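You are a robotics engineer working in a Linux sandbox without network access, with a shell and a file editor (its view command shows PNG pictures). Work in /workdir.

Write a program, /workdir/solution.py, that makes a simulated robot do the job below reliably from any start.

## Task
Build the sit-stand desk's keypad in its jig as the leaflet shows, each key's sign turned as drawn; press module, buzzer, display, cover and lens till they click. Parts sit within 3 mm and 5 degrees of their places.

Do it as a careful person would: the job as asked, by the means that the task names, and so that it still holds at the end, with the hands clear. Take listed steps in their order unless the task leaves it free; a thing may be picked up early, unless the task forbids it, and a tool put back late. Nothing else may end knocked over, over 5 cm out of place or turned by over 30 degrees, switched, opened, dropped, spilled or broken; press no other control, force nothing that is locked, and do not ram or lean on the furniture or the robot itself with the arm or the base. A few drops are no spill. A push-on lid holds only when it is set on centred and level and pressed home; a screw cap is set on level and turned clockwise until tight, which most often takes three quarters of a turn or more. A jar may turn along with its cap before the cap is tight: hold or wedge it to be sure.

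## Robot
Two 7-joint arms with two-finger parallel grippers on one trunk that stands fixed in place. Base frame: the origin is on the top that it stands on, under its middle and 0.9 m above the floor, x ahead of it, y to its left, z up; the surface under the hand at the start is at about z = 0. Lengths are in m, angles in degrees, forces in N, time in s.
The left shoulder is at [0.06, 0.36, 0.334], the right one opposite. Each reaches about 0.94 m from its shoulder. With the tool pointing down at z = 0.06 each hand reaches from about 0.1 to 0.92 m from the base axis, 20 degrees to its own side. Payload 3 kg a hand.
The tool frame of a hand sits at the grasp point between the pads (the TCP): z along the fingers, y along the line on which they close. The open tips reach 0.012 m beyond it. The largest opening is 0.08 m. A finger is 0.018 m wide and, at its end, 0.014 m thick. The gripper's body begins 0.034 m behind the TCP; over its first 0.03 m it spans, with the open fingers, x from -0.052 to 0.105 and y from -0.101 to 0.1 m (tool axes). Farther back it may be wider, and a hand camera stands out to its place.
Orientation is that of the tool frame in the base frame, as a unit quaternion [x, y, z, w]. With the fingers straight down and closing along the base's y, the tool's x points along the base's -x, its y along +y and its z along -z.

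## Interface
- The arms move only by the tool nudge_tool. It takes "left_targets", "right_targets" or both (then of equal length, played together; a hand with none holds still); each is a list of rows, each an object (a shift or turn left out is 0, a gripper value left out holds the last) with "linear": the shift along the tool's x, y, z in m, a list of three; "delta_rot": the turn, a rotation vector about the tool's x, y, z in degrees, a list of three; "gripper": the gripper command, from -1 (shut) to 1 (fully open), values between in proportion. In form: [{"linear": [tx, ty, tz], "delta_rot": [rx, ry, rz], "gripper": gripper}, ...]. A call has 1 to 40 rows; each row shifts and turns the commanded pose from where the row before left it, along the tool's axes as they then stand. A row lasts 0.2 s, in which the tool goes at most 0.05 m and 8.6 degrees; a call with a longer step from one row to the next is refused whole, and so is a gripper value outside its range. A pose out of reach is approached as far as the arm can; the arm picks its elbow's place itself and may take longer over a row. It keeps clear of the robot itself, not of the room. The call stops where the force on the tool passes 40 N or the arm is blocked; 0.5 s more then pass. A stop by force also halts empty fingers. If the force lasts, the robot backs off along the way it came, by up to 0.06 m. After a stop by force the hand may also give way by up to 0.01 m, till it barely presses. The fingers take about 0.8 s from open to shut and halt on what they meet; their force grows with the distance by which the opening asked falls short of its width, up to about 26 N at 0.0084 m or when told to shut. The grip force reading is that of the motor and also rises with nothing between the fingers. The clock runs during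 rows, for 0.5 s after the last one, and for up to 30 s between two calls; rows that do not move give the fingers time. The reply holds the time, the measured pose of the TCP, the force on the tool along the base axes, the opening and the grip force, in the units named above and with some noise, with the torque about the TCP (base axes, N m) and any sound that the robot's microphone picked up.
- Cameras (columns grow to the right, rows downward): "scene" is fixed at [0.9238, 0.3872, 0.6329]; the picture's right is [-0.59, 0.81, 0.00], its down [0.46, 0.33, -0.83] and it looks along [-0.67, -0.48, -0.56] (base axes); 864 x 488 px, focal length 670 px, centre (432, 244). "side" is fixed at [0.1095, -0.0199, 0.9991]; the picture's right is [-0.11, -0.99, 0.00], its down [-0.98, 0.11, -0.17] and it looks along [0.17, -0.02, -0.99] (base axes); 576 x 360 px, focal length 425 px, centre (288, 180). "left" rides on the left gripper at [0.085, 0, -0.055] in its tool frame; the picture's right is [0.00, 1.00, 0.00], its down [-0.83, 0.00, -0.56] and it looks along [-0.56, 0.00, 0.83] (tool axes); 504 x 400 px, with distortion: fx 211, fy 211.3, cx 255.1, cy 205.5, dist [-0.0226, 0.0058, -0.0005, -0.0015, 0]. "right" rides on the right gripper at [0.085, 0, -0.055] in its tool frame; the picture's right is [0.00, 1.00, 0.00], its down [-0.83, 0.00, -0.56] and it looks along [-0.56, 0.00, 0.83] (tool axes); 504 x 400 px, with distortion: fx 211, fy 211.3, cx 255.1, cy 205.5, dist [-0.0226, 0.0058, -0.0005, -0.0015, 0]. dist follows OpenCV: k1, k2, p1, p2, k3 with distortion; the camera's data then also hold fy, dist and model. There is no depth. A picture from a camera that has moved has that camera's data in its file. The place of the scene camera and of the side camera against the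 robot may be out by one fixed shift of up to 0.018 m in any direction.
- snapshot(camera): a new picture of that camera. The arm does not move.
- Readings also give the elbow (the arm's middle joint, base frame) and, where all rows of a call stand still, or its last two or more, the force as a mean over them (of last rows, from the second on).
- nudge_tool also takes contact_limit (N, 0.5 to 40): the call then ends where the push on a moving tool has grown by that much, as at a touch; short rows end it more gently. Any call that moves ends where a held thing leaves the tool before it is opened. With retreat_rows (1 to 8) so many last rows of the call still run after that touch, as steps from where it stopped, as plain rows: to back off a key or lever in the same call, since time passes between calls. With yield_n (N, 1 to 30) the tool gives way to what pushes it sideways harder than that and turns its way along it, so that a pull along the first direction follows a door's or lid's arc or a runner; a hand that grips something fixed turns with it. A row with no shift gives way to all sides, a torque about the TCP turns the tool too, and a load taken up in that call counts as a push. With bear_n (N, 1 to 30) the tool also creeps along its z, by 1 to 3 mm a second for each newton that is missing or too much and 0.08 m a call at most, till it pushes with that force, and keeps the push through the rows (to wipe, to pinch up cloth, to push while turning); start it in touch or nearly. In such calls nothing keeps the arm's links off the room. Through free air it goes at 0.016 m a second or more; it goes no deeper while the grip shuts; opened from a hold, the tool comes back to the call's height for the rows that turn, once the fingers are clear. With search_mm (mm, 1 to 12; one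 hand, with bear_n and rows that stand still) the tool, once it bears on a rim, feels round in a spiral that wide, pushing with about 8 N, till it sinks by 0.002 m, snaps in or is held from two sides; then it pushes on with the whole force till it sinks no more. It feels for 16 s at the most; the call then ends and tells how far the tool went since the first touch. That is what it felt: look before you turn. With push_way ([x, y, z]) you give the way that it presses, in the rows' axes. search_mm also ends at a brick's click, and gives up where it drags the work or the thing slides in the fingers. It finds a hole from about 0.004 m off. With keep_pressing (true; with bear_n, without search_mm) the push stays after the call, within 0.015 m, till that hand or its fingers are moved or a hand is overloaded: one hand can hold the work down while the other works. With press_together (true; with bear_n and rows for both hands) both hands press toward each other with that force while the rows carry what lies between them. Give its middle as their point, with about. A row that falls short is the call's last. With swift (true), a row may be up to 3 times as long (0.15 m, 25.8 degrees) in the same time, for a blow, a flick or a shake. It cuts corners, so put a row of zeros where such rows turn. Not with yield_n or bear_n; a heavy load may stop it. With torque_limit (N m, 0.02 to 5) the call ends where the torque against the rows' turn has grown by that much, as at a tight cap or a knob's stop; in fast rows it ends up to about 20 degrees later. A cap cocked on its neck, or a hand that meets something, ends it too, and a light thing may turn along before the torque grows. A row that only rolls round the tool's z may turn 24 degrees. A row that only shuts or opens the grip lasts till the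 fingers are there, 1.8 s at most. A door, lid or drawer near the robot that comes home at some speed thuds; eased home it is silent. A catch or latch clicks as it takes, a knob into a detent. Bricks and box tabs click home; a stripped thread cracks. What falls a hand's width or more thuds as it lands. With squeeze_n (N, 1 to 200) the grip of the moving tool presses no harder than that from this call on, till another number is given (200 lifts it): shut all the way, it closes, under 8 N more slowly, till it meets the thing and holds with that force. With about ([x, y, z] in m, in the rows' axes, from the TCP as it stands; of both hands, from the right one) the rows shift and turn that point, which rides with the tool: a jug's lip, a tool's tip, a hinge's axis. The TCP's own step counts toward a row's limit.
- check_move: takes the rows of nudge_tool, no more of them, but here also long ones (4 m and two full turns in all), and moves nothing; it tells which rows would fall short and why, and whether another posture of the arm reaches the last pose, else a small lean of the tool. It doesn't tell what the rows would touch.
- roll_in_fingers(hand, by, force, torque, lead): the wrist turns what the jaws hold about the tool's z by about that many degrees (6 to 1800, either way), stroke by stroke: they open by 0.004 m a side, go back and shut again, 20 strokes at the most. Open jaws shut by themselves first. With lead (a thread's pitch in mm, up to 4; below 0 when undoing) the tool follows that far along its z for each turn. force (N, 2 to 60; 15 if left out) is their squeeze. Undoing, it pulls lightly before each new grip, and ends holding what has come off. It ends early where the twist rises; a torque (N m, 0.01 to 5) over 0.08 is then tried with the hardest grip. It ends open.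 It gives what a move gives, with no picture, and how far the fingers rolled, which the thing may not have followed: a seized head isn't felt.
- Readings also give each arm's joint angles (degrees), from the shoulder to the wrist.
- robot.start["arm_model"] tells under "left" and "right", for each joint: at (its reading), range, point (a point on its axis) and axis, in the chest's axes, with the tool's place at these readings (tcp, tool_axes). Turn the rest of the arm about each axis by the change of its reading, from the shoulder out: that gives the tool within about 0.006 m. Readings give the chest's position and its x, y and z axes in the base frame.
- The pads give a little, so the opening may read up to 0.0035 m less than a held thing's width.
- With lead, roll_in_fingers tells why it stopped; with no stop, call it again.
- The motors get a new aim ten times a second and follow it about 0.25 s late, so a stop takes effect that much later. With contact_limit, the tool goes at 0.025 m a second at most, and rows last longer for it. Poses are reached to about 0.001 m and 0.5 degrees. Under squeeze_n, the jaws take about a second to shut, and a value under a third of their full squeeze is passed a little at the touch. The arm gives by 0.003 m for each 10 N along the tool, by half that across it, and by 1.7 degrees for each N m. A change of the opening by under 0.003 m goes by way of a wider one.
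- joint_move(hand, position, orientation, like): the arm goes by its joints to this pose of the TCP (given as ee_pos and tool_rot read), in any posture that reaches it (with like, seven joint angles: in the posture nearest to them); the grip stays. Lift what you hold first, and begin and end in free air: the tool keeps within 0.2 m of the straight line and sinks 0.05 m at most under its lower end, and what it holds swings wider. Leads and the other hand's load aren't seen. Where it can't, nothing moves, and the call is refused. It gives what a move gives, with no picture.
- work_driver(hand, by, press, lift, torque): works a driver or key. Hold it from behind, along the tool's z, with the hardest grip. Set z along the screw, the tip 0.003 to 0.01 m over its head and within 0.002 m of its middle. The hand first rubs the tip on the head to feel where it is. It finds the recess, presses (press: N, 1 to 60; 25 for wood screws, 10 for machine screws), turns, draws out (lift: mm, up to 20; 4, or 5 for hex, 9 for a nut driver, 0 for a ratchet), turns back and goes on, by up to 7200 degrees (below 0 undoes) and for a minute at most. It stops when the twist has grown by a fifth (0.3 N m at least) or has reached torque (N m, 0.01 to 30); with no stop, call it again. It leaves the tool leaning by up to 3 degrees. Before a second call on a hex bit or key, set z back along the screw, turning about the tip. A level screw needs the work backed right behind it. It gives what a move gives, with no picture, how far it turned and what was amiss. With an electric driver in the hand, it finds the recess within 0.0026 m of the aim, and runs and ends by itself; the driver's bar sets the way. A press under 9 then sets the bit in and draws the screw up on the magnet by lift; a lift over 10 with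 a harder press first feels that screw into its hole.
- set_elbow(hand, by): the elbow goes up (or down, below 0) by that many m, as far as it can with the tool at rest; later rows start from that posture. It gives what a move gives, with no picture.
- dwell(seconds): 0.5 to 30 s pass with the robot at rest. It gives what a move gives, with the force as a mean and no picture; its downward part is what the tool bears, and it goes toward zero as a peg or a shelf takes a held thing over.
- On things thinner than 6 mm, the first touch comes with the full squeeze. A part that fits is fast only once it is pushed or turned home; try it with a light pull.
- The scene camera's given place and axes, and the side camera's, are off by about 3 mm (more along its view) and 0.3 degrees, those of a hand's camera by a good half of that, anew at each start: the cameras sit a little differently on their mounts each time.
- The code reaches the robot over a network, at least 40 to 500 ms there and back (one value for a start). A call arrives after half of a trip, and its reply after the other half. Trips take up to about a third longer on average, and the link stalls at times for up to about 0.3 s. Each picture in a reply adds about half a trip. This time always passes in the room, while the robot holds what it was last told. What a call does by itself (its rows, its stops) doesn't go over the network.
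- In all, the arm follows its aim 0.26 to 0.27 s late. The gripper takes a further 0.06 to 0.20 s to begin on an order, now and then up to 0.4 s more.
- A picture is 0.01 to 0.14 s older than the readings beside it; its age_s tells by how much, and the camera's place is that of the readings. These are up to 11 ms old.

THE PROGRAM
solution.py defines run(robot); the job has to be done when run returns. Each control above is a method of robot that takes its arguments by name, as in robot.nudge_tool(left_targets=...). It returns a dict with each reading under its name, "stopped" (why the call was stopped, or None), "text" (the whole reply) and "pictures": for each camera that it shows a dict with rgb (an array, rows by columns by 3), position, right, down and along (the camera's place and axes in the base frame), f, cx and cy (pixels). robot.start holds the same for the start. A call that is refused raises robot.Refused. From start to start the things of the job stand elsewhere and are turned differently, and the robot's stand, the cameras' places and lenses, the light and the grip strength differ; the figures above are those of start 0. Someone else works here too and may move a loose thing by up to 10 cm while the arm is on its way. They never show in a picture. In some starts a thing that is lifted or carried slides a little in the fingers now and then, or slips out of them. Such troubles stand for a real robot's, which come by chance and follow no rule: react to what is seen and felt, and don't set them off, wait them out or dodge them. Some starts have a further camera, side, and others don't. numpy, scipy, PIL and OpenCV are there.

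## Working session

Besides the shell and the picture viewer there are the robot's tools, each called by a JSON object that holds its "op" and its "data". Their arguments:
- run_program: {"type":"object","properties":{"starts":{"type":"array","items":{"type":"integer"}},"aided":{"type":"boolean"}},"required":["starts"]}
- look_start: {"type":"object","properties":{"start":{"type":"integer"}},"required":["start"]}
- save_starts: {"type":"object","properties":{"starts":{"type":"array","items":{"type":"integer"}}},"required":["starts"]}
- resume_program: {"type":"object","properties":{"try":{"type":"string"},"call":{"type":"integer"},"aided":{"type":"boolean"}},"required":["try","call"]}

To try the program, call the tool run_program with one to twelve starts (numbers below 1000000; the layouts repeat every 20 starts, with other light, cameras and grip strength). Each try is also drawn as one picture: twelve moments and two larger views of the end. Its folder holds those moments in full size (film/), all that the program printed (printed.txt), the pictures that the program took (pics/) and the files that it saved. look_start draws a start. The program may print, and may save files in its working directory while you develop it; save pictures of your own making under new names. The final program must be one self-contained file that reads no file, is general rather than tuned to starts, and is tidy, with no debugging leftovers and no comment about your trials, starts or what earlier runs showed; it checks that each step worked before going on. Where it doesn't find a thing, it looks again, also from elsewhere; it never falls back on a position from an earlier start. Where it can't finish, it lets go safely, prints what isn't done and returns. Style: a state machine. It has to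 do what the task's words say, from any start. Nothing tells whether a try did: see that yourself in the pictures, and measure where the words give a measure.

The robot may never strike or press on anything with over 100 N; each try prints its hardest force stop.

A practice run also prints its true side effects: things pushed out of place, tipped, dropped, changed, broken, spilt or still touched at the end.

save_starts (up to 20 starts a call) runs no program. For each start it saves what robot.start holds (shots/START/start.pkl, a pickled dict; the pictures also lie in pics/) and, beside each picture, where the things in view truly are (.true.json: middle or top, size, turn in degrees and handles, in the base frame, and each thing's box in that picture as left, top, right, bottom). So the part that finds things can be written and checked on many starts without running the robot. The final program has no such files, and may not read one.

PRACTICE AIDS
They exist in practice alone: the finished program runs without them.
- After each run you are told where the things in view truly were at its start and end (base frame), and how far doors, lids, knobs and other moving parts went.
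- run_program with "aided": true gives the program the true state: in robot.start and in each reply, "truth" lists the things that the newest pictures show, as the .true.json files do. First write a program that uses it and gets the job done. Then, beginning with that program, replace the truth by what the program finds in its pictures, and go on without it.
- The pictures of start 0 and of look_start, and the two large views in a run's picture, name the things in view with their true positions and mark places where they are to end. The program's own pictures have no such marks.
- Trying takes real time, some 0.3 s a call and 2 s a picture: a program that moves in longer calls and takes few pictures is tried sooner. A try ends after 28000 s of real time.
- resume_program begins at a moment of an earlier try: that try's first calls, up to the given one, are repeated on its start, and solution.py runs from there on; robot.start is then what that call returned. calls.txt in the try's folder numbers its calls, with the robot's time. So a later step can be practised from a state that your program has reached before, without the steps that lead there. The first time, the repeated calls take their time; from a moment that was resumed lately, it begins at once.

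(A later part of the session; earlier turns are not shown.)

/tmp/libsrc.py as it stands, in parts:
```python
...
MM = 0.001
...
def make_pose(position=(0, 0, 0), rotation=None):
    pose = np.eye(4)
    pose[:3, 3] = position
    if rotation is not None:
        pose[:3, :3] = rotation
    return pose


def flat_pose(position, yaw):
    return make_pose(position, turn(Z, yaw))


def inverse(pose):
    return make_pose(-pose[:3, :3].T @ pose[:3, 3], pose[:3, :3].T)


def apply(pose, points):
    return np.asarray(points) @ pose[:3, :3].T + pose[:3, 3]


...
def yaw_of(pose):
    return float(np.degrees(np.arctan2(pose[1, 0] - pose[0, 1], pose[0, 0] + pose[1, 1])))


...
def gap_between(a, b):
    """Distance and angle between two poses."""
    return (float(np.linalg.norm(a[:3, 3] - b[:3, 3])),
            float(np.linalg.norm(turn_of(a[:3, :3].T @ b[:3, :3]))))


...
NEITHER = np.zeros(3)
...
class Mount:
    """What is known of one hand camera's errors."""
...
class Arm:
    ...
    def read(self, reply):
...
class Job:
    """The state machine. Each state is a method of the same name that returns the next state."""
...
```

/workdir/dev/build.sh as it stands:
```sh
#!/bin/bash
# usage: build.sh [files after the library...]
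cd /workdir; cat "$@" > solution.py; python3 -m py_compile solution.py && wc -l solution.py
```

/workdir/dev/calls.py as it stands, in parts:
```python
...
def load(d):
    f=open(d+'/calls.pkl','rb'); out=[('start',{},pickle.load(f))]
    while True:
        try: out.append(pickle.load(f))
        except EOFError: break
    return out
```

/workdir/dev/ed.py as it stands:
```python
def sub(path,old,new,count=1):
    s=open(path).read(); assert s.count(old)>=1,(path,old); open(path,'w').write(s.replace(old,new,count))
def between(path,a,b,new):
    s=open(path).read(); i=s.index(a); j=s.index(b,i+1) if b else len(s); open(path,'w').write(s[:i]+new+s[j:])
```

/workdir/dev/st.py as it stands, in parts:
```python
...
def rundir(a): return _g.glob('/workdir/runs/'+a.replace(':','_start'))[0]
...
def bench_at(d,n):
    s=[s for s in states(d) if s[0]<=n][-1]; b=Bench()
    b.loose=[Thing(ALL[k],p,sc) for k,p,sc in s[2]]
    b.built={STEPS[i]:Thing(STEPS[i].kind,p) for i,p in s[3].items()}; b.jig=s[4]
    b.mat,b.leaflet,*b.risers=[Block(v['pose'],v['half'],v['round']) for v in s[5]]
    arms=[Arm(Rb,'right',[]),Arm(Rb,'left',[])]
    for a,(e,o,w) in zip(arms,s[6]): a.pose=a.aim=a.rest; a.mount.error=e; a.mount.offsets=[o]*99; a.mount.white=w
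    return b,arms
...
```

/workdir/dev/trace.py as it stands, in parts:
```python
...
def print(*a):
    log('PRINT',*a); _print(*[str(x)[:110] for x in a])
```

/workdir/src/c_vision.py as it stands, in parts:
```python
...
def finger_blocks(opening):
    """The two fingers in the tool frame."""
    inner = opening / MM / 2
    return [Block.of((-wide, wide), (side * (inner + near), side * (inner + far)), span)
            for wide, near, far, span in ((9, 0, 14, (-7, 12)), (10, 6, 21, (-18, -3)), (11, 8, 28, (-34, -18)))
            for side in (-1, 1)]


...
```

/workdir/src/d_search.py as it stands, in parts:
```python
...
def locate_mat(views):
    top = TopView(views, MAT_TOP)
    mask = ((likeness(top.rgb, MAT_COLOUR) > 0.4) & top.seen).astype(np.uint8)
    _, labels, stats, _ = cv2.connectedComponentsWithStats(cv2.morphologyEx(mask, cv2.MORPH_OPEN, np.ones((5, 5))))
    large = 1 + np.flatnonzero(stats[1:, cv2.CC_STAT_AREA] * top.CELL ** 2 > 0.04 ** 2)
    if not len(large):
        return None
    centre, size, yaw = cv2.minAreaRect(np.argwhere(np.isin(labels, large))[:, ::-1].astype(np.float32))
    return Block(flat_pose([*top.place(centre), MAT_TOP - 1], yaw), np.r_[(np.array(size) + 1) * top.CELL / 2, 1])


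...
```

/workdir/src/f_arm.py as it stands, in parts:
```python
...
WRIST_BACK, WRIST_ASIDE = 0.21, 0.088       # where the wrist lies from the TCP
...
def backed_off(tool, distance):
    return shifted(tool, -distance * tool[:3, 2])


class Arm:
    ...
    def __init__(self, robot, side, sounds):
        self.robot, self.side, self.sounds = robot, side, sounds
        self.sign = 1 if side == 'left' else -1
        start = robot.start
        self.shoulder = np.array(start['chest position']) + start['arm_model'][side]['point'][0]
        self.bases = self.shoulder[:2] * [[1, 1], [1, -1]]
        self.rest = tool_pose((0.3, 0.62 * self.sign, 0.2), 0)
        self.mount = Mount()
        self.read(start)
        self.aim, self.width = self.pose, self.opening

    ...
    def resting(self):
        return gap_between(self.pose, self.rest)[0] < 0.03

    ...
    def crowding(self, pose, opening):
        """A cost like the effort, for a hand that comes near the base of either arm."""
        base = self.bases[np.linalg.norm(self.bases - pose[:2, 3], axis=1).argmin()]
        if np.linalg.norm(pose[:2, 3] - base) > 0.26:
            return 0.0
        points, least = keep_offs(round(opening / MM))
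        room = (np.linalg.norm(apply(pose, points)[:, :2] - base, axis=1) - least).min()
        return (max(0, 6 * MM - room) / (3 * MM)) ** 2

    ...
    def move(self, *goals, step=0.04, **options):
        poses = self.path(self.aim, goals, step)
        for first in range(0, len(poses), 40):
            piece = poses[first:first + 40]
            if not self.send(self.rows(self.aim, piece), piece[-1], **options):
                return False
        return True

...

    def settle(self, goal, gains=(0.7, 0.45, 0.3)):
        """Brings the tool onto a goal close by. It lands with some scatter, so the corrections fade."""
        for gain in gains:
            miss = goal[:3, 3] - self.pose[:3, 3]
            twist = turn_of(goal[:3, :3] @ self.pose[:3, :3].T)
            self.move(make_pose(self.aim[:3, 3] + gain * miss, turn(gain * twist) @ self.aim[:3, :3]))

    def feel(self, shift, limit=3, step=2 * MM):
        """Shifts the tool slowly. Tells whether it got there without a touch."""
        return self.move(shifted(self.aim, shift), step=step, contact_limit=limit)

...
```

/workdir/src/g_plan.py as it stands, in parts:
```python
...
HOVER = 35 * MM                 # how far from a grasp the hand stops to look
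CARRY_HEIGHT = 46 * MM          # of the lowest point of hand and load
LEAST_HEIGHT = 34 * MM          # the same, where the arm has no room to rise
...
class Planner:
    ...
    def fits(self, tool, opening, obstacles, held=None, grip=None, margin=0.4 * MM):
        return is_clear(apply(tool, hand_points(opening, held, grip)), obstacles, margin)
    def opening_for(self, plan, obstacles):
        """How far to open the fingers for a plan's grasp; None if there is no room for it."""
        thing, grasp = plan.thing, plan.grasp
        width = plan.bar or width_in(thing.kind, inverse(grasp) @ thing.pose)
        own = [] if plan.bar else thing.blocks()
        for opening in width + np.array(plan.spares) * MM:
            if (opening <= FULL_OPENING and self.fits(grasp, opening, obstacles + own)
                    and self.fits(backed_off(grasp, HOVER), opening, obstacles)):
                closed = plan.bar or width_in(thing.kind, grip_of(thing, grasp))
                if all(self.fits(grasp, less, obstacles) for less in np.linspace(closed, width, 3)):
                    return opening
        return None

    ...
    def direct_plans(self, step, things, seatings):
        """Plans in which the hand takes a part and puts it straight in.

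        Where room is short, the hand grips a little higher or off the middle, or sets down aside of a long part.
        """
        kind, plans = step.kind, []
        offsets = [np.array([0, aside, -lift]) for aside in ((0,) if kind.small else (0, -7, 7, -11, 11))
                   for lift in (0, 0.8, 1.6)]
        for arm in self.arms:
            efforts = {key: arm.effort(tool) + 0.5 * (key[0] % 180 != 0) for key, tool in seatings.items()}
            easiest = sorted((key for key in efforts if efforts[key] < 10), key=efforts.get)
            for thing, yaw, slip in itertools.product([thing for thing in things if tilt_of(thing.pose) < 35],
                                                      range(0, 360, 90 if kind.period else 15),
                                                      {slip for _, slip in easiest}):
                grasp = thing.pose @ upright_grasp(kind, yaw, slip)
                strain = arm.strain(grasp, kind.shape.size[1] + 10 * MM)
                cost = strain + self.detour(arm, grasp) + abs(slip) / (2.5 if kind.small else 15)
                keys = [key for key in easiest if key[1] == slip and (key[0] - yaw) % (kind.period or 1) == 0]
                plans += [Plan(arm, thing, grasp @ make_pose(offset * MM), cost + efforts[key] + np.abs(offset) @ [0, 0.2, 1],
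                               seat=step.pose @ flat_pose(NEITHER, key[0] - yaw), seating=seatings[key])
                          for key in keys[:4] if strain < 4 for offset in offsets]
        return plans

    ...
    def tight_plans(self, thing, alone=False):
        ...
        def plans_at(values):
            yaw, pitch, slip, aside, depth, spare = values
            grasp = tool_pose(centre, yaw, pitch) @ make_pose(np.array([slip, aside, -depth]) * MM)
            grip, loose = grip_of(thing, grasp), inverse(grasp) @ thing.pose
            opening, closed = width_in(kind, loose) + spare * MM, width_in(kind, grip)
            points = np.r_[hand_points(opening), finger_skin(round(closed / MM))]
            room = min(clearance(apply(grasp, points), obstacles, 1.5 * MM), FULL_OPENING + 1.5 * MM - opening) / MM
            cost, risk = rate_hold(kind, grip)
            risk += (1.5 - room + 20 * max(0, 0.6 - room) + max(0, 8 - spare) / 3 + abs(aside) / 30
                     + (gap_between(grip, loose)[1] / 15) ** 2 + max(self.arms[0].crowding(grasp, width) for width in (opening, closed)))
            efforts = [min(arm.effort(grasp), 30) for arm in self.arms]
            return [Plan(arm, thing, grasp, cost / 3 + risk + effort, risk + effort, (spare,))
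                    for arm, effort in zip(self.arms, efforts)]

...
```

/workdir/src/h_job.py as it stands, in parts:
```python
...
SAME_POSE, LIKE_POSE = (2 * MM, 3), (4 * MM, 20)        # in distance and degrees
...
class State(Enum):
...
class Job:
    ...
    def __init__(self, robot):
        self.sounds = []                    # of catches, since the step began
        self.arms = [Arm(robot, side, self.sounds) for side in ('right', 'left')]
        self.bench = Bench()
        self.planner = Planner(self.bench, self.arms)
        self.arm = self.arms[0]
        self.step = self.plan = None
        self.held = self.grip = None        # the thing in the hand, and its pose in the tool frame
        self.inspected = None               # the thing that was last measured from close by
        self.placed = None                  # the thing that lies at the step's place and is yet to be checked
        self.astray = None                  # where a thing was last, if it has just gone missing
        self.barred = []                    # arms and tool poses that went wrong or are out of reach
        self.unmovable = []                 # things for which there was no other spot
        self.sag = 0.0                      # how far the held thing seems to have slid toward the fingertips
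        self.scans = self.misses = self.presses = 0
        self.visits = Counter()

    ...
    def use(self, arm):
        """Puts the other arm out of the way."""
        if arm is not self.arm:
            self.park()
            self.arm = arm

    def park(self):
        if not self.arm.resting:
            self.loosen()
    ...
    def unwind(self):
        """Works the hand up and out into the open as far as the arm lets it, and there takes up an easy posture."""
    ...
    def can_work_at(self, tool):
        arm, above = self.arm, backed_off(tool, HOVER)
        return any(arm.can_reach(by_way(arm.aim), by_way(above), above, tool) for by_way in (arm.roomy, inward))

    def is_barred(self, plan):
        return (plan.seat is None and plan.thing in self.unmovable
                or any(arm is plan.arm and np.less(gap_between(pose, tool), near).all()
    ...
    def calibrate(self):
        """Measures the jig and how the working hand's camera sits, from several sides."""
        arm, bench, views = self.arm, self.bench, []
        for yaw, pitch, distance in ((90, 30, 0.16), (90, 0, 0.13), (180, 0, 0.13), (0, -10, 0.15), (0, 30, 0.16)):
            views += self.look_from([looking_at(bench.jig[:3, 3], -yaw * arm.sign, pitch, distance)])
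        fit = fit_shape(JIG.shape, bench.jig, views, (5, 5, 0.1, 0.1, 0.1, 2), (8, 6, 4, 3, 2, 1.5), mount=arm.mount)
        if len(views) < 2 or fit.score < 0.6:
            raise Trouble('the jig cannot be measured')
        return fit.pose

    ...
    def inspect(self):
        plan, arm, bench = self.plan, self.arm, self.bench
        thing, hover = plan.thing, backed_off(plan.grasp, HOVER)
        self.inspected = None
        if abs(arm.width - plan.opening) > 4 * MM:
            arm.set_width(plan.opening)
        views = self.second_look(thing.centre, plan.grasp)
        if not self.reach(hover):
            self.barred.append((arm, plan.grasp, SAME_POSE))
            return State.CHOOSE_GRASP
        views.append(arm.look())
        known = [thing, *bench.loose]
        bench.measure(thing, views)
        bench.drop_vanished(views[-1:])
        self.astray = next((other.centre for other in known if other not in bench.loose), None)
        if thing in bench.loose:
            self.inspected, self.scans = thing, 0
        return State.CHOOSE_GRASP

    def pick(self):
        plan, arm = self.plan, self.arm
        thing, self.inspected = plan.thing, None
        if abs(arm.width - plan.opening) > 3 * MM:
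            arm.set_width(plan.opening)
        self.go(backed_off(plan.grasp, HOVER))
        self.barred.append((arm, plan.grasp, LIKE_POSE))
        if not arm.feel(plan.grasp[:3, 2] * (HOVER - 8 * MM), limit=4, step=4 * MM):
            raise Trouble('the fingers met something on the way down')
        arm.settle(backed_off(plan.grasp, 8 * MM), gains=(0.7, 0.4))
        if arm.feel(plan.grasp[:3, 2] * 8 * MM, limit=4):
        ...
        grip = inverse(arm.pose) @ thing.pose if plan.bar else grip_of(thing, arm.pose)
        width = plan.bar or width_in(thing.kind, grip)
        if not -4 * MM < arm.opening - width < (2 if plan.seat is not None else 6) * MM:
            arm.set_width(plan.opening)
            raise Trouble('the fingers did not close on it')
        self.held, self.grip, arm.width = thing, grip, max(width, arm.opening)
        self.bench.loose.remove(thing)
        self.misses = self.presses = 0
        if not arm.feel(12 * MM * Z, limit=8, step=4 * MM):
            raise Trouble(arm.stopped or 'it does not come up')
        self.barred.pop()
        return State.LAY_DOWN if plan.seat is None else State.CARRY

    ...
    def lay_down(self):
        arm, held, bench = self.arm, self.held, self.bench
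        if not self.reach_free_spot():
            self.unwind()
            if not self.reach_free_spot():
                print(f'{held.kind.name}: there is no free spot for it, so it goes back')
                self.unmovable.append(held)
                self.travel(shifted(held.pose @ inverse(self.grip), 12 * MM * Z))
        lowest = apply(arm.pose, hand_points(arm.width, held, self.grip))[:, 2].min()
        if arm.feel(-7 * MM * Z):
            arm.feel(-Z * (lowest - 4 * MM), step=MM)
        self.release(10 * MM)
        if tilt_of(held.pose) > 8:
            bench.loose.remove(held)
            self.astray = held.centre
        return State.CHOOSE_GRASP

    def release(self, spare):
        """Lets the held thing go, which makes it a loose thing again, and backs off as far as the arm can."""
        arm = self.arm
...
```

```bash
cd /workdir; python3 - <<'E'
exec(open('/workdir/dev/st.py').read())
import json
for s in range(20):
    for f in _g.glob(f'/workdir/shots/{s}/pics/*.true.json'):
        b=[x for x in json.load(open(f))['things'] if 'blue' in x['name']]
        if b: print(s,b[0]); break
for s in (42,44,45,51,54,56,57,58,67,76):
    b,_=bench_at(rundir(f'028:{s}'),300); print(s,np.round(b.jig[:2,3]*1e3),np.round(np.array(b.mat.bounds)[:,:2].T*1e3,1).tolist(),round(yaw_of(b.mat.pose),1))
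print(finger_blocks(0.018))
E
grep -n "def finger_blocks" -B2 -A14 src/*.py; grep -n "MAT_TOP\|TABLE_TOP" src/b_shapes.py src/c_vision.py | head -5; sed -n 388,393p runs/028_start67/calls.txt
```

```text
42 [200. 100.] [[146.2, 425.3], [-209.2, 408.8]] 90.0
44 [250.  50.] [[195.7, 474.7], [-260.2, 360.7]] 90.0
45 [250.  50.] [[195.7, 474.8], [-260.3, 360.8]] 90.0
51 [250. -50.] [[195.7, 474.8], [-360.7, 260.3]] 90.0
54 [250.  50.] [[195.7, 474.8], [-261.8, 360.8]] 90.0
56 [200.  -0.] [[146.2, 425.3], [-309.7, 309.8]] 90.0
57 [250. -51.] [[195.7, 474.8], [-360.7, 260.3]] 90.0
58 [250.  50.] [[195.7, 474.8], [-260.3, 360.8]] 90.0
67 [250.  50.] [[195.7, 474.7], [-260.2, 360.7]] 90.0
76 [200.   0.] [[146.2, 425.3], [-311.2, 309.8]] 90.0
[Block(pose=array([[ 1.    ,  0.    ,  0.    ,  0.    ],
       [ 0.    ,  1.    ,  0.    , -0.016 ],
       [ 0.    ,  0.    ,  1.    ,  0.0025],
       [ 0.    ,  0.    ,  0.    ,  1.    ]]), half=array([0.009 , 0.007 , 0.0095]), round=False), Block(pose=array([[1.    , 0.    , 0.    , 0.    ],
       [0.    , 1.    , 0.    , 0.016 ],
       [0.    , 0.    , 1.    , 0.0025],
       [0.    , 0.    , 0.    , 1.    ]]), half=array([0.009 , 0.007 , 0.0095]), round=False), Block(pose=array([[ 1.    ,  0.    ,  0.    ,  0.    ],
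       [ 0.    ,  1.    ,  0.    , -0.0225],
       [ 0.    ,  0.    ,  1.    , -0.0105],
       [ 0.    ,  0.    ,  0.    ,  1.    ]]), half=array([0.01  , 0.0075, 0.0075]), round=False), Block(pose=array([[ 1.    ,  0.    ,  0.    ,  0.    ],
       [ 0.    ,  1.    ,  0.    ,  0.0225],
       [ 0.    ,  0.    ,  1.    , -0.0105],
       [ 0.    ,  0.    ,  0.    ,  1.    ]]), half=array([0.01  , 0.0075, 0.0075]), round=False), Block(pose=array([[ 1.   ,  0.   ,  0.   ,  0.   ],
       [ 0.   ,  1.   ,  0.   , -0.027],
       [ 0.   ,  0.   ,  1.   , -0.026],
       [ 0.   ,  0.   ,  0.   ,  1.   ]]), half=array([0.011, 0.01 , 0.008]), round=False), Block(pose=array([[ 1.   ,  0.   ,  0.   ,  0.   ],
       [ 0.   ,  1.   ,  0.   ,  0.027],
       [ 0.   ,  0.   ,  1.   , -0.026],
       [ 0.   ,  0.   ,  0.   ,  1.   ]]), half=array([0.011, 0.01 , 0.008]), round=False)]
src/c_vision.py-8-
src/c_vision.py-9-
src/c_vision.py:10:def finger_blocks(opening):
src/c_vision.py-11-    """The two fingers in the tool frame."""
src/c_vision.py-12-    inner = opening / MM / 2
src/c_vision.py-13-    return [Block.of((-wide, wide), (side * (inner + near), side * (inner + far)), span)
src/c_vision.py-14-            for wide, near, far, span in ((9, 0, 14, (-7, 12)), (10, 6, 21, (-18, -3)), (11, 8, 28, (-34, -18)))
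src/c_vision.py-15-            for side in (-1, 1)]
src/c_vision.py-16-
src/c_vision.py-17-
src/c_vision.py-18-@dataclass
src/c_vision.py-19-class Mount:
src/c_vision.py-20-    """What is known of one hand camera's errors."""
src/c_vision.py-21-    error: np.ndarray = field(default_factory=lambda: np.zeros(7))      # shift, turn and scale in its own frame
src/c_vision.py-22-    offsets: list = field(default_factory=list)                         # its stated places against the tool's
src/c_vision.py-23-    white: np.ndarray = field(default_factory=lambda: np.ones(3))       # the table's colour in its pictures
src/c_vision.py-24-
src/b_shapes.py:236:TABLE_TOP, MAT_TOP, JIG_TOP, BOARD_SEAT = 0.5 * MM, 9.0 * MM, 16.0 * MM, 15.2 * MM
388 485.5 s nudge_tool
389 487.7 s nudge_tool
390 488.7 s nudge_tool
391 489.7 s nudge_tool
392 491.1 s nudge_tool
393 492.7 s nudge_tool
```

```bash
cd /workdir; head -24 runs/028_start57/log.txt | cut -c1-170; grep -h "^   jig" runs/028*/log.txt | cut -c1-60 | head -3; grep -n "" runs/028_start51/log.txt | awk -F: '$1>322 && $1<342' | cut -c1-170; grep -n "" runs/028_start50/log.txt | awk -F: '$1>95 && $1<113' | cut -c1-170
```

```text
CLEAR_VIEW #0 t=0 cpu=0 right 
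FIND_LEAFLET #2 t=8.7 cpu=0 left 
SURVEY #10 t=18.4 cpu=1 right 
PRINT Preparing: the jig cannot be measured
RECOVER #104 t=119.7 cpu=7 left 
SURVEY #105 t=121.4 cpu=7 left 
   jig 249.71 -50.35 15.65 -0.05 0.01 -90.33 [0.7638, 0.7306, 3.3442, -0.0865, -0.0698, 0.2171, -0.1396]
   jig 249.96 -50.99 15.64 -0.07 -0.02 -89.92 [0.0111, 3.5738, -2.4815, 0.1904, 0.3155, 0.0879, -0.0394]
   found key frame 339.97 -15.77 8.99 0.00 -0.00 89.78 0.82
   found circuit board 429.90 84.00 17.20 -0.00 0.00 -89.88 0.71
   found cover 429.97 -185.31 9.25 -0.00 0.00 -90.14 0.57
   found key dome 194.85 285.85 0.67 0.00 -0.00 0.00 0.77
   found lens 340.30 -312.06 16.87 -0.00 0.00 89.90 0.69
   found key dome 187.95 10.59 9.46 -7.10 -87.82 85.14 0.68
   found key dome 393.07 256.83 9.17 0.00 -0.00 -0.00 0.65
   found stand key 218.81 -227.06 9.01 0.00 -0.00 -122.50 0.64
   found key dome 175.83 -112.79 10.04 -90.10 155.82 -119.93 0.62
   found sit key 201.91 -346.71 9.06 -0.00 -0.00 16.85 0.60
   found display 205.09 157.82 8.92 -0.00 -0.00 121.42 0.59
   found arrow key 304.85 -241.34 9.08 -0.00 0.00 59.68 0.55
   found radio module 485.05 -25.61 0.50 -0.00 -0.00 94.73 0.54
   found arrow key 209.91 -295.79 8.79 0.00 0.00 -23.41 0.51
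   found buzzer 200.89 48.99 9.05 0.00 0.00 0.00 0.63
NEXT_STEP #221 t=259.1 cpu=41 left 
   jig 200.17 100.03 15.97 -0.00 -0.00 -89.95 [1.8141, -0.14
   jig 200.03 99.99 15.76 -0.03 -0.06 -89.94 [1.0921, -0.293
   jig 250.16 49.90 15.74 0.04 -0.05 -89.96 [0.574, -0.0192,
323:NEXT_STEP #572 t=735.7 cpu=42 right arrow key
324:CHOOSE_GRASP #572 t=735.7 cpu=42 right sit key
325:   plan right sit key direct cost 1.7 open 29 grasp 411.18 -321.35 29.01 -0.00 -0.00 23.41
326:INSPECT #574 t=735.7 cpu=42 right sit key
327:   measure sit key 413.98 -319.78 9.23 -0.00 -0.00 -156.57 0.60 moved 0.4 2
328:CHOOSE_GRASP #581 t=744.6 cpu=42 right sit key
329:   plan right sit key shift cost 0.4 open 40 grasp 413.98 -319.78 25.08 0.00 -0.00 113.43
330:INSPECT #582 t=744.6 cpu=43 right sit key
331:   measure sit key 413.81 -320.01 8.98 -0.00 0.00 -156.69 0.64 moved 0.4 2
332:CHOOSE_GRASP #590 t=756.6 cpu=43 right sit key
333:   plan right sit key direct cost 1.6 open 29 grasp 411.05 -321.19 28.98 -0.00 0.00 23.31
334:INSPECT #591 t=756.6 cpu=43 right sit key
335:   measure sit key 413.97 -319.94 8.98 -0.00 0.00 -156.72 0.68 moved 0.2 2
336:CHOOSE_GRASP #599 t=767.5 cpu=43 right sit key
337:   plan right sit key shift cost 0.4 open 40 grasp 413.97 -319.94 24.83 -0.00 0.00 113.28
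338:INSPECT #600 t=767.5 cpu=44 right sit key
339:   measure sit key 413.86 -320.16 9.11 -0.00 0.00 -156.62 0.72 moved 0.3 2
340:CHOOSE_GRASP #608 t=779.6 cpu=44 right sit key
341:   plan right sit key direct cost 1.6 open 29 grasp 411.11 -321.35 29.11 -0.00 0.00 23.38
96:NEXT_STEP #226 t=343.3 cpu=34 right radio module
97:CHOOSE_GRASP #226 t=343.3 cpu=34 right buzzer
98:   plan left buzzer shift cost 6.2 open 28 grasp 163.18 405.02 24.44 -22.81 53.19 23.22
99:INSPECT #229 t=368.3 cpu=49 left buzzer
100:   measure buzzer 157.21 397.16 8.99 -0.00 0.00 0.00 0.77 moved 1.3 2
101:CHOOSE_GRASP #237 t=378.1 cpu=49 left buzzer
102:   plan left buzzer shift cost 3.5 open 29 grasp 163.59 405.10 24.37 -22.83 53.28 23.19
103:PICK #238 t=378.1 cpu=63 left buzzer
104:   feel True  {'limit': 4, 'step': 0.004} 170.80 408.50 28.30 -22.41 53.16 22.77 [-0.7, 0.7, -0.9]
105:   settle [0.1, -0.1, -0.2] 0.3
106:   feel True  {'limit': 4} 164.10 405.70 24.50 -23.07 53.36 23.49 [0.0, 0.0, -0.5]
107:   closed 0.1
108:PRINT buzzer: the fingers did not close on it
109:RECOVER #246 t=407.2 cpu=63 left buzzer
110:CHOOSE_GRASP #247 t=408.9 cpu=63 left buzzer
111:RECONSIDER #247 t=408.9 cpu=79 left buzzer
112:PRINT buzzer: there is no way to take it
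```

```bash
cd /workdir; python3 - <<'E'
exec(open('dev/ed.py').read())
A,P,J,B,D='src/f_arm.py','src/g_plan.py','src/h_job.py','src/e_bench.py','src/d_search.py'
# idle arm stands back
sub(A,"""        self.mount = Mount()
        self.read(start)""","""        self.stood_back = 0     # degrees by which the idle arm is turned backward from its rest
        self.mount = Mount()
        self.read(start)""")
sub(A,"return gap_between(self.pose, self.rest)[0] < 0.03","return self.stood_back > 0 or gap_between(self.pose, self.rest)[0] < 0.03")
sub(A,"""    def settle(self, goal""",'''    def stand_back(self, angle):
        """Turns the idle arm about its base, which takes its shoulder out of the other arm's way."""
        base = make_pose(self.shoulder)
        if angle != self.stood_back:
            self.move(*[base @ flat_pose(NEITHER, part * self.sign) @ inverse(base) @ self.rest
                        for part in np.linspace(self.stood_back, angle, 5)[1:]])
        self.stood_back = angle

    def settle(self, goal''')
sub(J,"""            self.park()
            self.arm = arm

    def park""","""            self.park()
            self.arm = arm
            arm.stand_back(0)

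    def park""")
sub(J,"""        arm, above = self.arm, backed_off(tool, HOVER)
        return any(""","""        arm, above = self.arm, backed_off(tool, HOVER)
        idle = next(other for other in self.arms if other is not arm)
        if idle.resting and np.linalg.norm((apply(tool, -WRIST_BACK * Z) - idle.shoulder)[:2]) < 0.2:
            idle.stand_back(110)
        return any(""")
sub(J,"""        for arm in self.arms:
            self.arm = arm
            x, y, z""","""        for arm in self.arms:
            self.arm = arm
            arm.stand_back(0)
            x, y, z""")
# bars after laying down
sub(J,"""            self.astray = held.centre
        return State.CHOOSE_GRASP""","""            self.astray = held.centre
        if self.visits[State.LAY_DOWN] % 4 == 0:
            self.unwind()
        self.barred = [(arm, pose, near) for arm, pose, near in self.barred if near is LIKE_POSE]
        return State.CHOOSE_GRASP""")
# inspection loop
sub(J,"self.scans = self.misses = self.presses = 0","self.scans = self.looks = self.misses = self.presses = 0")
sub(J,"""        known = [thing, *bench.loose]
""","""        known, before = [thing, *bench.loose], thing.pose
""")
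sub(J,"""        if thing in bench.loose:
            self.inspected, self.scans = thing, 0
        return State.CHOOSE_GRASP
""","""        if thing in bench.loose:
            self.inspected, self.scans, self.looks = thing, 0, self.looks + 1
            if self.looks > 2 and self.astray is None and np.less(gap_between(before, thing.pose), (MM, 4)).all():
                return State.PICK
        return State.CHOOSE_GRASP
""")
sub(J,"thing, self.inspected = plan.thing, None","thing, self.inspected, self.looks = plan.thing, None, 0")
sub(J,"""        if not arm.feel(12 * MM * Z, limit=8, step=4 * MM):""","""        upward = Z - plan.grasp[:3, 2]
        if not arm.feel(12 * MM * upward / upward[2], limit=8, step=4 * MM):""")
sub(J,"if len(views) < 2 or fit.score < 0.6:","if len(views) < 2 or fit.score < 0.65 - 0.05 * self.visits[State.SURVEY]:")
# corridor, mat
sub(P,"""                    and self.fits(backed_off(grasp, HOVER), opening, obstacles)):""","""                    and all(self.fits(backed_off(grasp, share * HOVER), opening, obstacles) for share in CORRIDOR)):""")
sub(P,"""CARRY_HEIGHT = 46""","""CORRIDOR = (1, 0.6, 0.4, 0.25, 0.12)        # shares of that way, at which it is checked for room
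CARRY_HEIGHT = 46""")
sub(D,"(np.array(size) + 1) * top.CELL / 2","(np.array(size) + 2.5) * top.CELL / 2")
# near a base
sub(A,"""        room = (np.linalg.norm(apply(pose, points)[:, :2] - base, axis=1) - least).min()
""","""        points = apply(pose, points)
        undercut = np.clip((40 * MM - points[:, 2]) / 2, 0, 5 * MM)       # the base is narrower at its foot
        room = (np.linalg.norm(points[:, :2] - base, axis=1) - least + undercut).min()
""")
sub(P,"""            risk += (1.5 - room + 20 * max(0, 0.6 - room) + max(0, 8 - spare) / 3 + abs(aside) / 30
                     + (gap_between(grip, loose)[1] / 15) ** 2 + max(self.arms[0].crowding(grasp, width) for width in (opening, closed)))
""","""            risk += (abs(aside) * (1 / 30 + risk / 4) + 1.5 - room + 20 * max(0, 0.6 - room) + max(0, 8 - spare) / 3
                     + (gap_between(grip, loose)[1] / 15) ** 2
                     + max(self.arms[0].crowding(grasp, width) for width in (opening, closed)))
""")
E
grep -n "CELL =" src/*.py; cat dev/lib.py | head -20; time python3 dev/q2.py 028:50,237,buzzer 028:50,226,buzzer 028:44,206,buzzer 028:53,158,module
```

```text
src/d_search.py:33:    CELL = 1.5 * MM
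# offline access to the program's library
import glob as _g, pickle, sys, time
_OFFLINE=True
for _f in sorted(_g.glob('/workdir/src/[a-z]_*.py')):
    pass
_src=''.join(open(f).read() for f in sorted(_g.glob('/workdir/src/[a-z]_*.py')))
open('/tmp/libsrc.py','w').write(_src)
exec(compile(_src,'/tmp/libsrc.py','exec'))
sys.path.insert(0,'/workdir/dev')
from mont import mont, lab
NAMES={'circuit board':'board','radio module':'module','buzzer':'buzzer','height display':'display','key dome':'dome','key frame':'frame','arrow keycap':'arrow','sit keycap':'sit','stand keycap':'stand','keypad cover':'cover','display lens':'lens'}
def pp(P): return ' '.join('%.2f'%v for v in np.r_[P[:3,3]*1e3,turn_of(P[:3,:3]@turn(Z,-yaw_of(P)))[:2],yaw_of(P)])
def tool_of(r,side): return make_pose(r[side+'_ee_pos'],Rotation.from_quat(r[side+'_tool_rot']).as_matrix())
def draw(view,items,centre=None,half=45,z=5,gain=1.6,blocks=()):
    """items: list of (shape,pose). zoomed crop with the model's edge points"""
    c=view.project(np.array([items[0][1][:3,3] if centre is None else centre]))[0]
    hx,hy=(half,half) if np.isscalar(half) else half
    M=np.array([[z,0,hx*z-z*c[0]],[0,z,hy*z-z*c[1]]],float)
    im=cv2.convertScaleAbs(cv2.warpAffine(view.rgb[:,:,::-1].copy(),M,(int(2*hx*z),int(2*hy*z)),flags=cv2.INTER_CUBIC),alpha=gain)
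    for shape,pose in items:
028:50,237,buzzer [array([157., 397.,  14.])]
    2 15s l buzzer[157. 397.] shift c1.7 r0.8 e0.3 cr0.1 yaw24 p58 o30 at[-5.5 -5.2 11.6] bite3.6 lay[50.  8.]
        laying 365.34 37.31 26.12 25.00 -43.30 -150.00 0.0s
    6 27s l buzzer[157. 397.] shift c1.7 r0.8 e0.3 cr0.1 yaw24 p58 o30 at[-5.5 -5.2 11.6] bite3.6 lay[50.  8.]
        laying 365.34 37.31 26.12 25.00 -43.30 -150.00 0.0s
    total 27s
028:50,226,buzzer [array([156., 398.,  14.])]
    2 14s l buzzer[156. 398.] shift c2.0 r1.0 e0.3 cr0.2 yaw24 p58 o29 at[-5.3 -4.1 11.7] bite3.5 lay[50.  8.]
        laying 365.17 37.21 25.98 25.00 -43.30 -150.00 0.0s
    6 28s l buzzer[156. 398.] shift c2.0 r1.0 e0.3 cr0.2 yaw24 p58 o29 at[-5.3 -4.1 11.7] bite3.5 lay[50.  8.]
        laying 365.17 37.21 25.98 25.00 -43.30 -150.00 0.0s
    total 28s
028:44,206,buzzer [array([494., 128.,   5.])]
    1 2s l buzzer[494. 128.] shift c21.5 r0.0 e0.0 cr0.0 yaw-15 p-18 o25 at[ 2.2  0.  10. ] bite6.6 lay[ 50. 112.]
    1 2s l buzzer[494. 128.] shift c21.5 r0.1 e0.1 cr0.0 yaw0 p-18 o25 at[ 2.2 -0.  10. ] bite6.7 lay[ 50. 112.]
        laying 364.09 180.00 23.61 0.00 50.00 0.00 0.0s
    2 20s l buzzer[494. 128.] shift c7.0 r0.0 e0.0 cr0.0 yaw-22 p-26 o20 at[ 7.3 -0.1 12.5] bite3.6 lay[ 50. 104.]
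    2 20s l buzzer[494. 128.] shift c7.0 r0.1 e0.1 cr0.0 yaw1 p-26 o21 at[ 7.9 -0.  12.3] bite3.7 lay[ 50. 104.]
        laying 342.66 187.12 23.61 -25.00 -43.30 150.00 0.0s
    total 20s
028:53,158,module [array([156., 299.,  14.])]
    2 15s l radio mo[156. 299.] shift c3.5 r2.5 e0.6 cr0.6 yaw-66 p47 o80 at[ -4.4 -27.2  15.4] bite3.6 lay[46.  1.]
    2 15s r radio mo[156. 299.] shift c3.6 r2.4 e0.3 cr0.8 yaw115 p-25 o80 at[-3.1 26.9 14.8] bite3.5 lay[-24.   1.]
        laying 291.00 33.08 27.14 39.84 -23.00 -120.00 0.0s
    6 28s l radio mo[156. 299.] shift c3.5 r2.5 e0.6 cr0.6 yaw-66 p47 o80 at[ -4.4 -27.2  15.4] bite3.6 lay[46.  1.]
    6 28s r radio mo[156. 299.] shift c3.6 r2.4 e0.3 cr0.8 yaw115 p-25 o80 at[-3.1 26.9 14.8] bite3.5 lay[-24.   1.]
        laying 291.00 33.08 27.14 39.84 -23.00 -120.00 0.0s
    total 28s
real	1m42.971s
user	1m42.949s
sys	0m0.156s
```

```bash
cd /workdir; python3 - <<'E'
exec(open('dev/ed.py').read())
P='src/g_plan.py'
sub(P,"""            risk += (abs(aside) * (1 / 30 + risk / 4) + 1.5 - room + 20 * max(0, 0.6 - room) + max(0, 8 - spare) / 3
""","""            risk += (abs(aside) ** 0.5 * (0.2 + risk / 2) + 1.5 - room + 20 * max(0, 0.6 - room) + max(0, 8 - spare) / 3
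""")
E
cat > dev/x_stop.py <<'E'


# ================= development only: stops after some steps
_next = Job.next_step
def _stop(job):
    state = _next(job)
    return State.LEAVE if len(job.bench.built) >= STOP_AFTER else state
Job.next_step = _stop
STOP_AFTER = 4
E
python3 dev/q2.py 028:50,237,buzzer | head -3; dev/build.sh src/[a-z]_*.py dev/trace.py dev/x_stop.py dev/recorder.py
```

```text
028:50,237,buzzer [array([157., 397.,  14.])]
    2 15s l buzzer[157. 397.] shift c2.0 r1.1 e0.3 cr0.1 yaw24 p58 o31 at[-5.4 -5.2 11.7] bite3.5 lay[50.  8.]
        laying 365.25 37.26 26.07 25.00 -43.30 -150.00 0.0s
2244 solution.py
```

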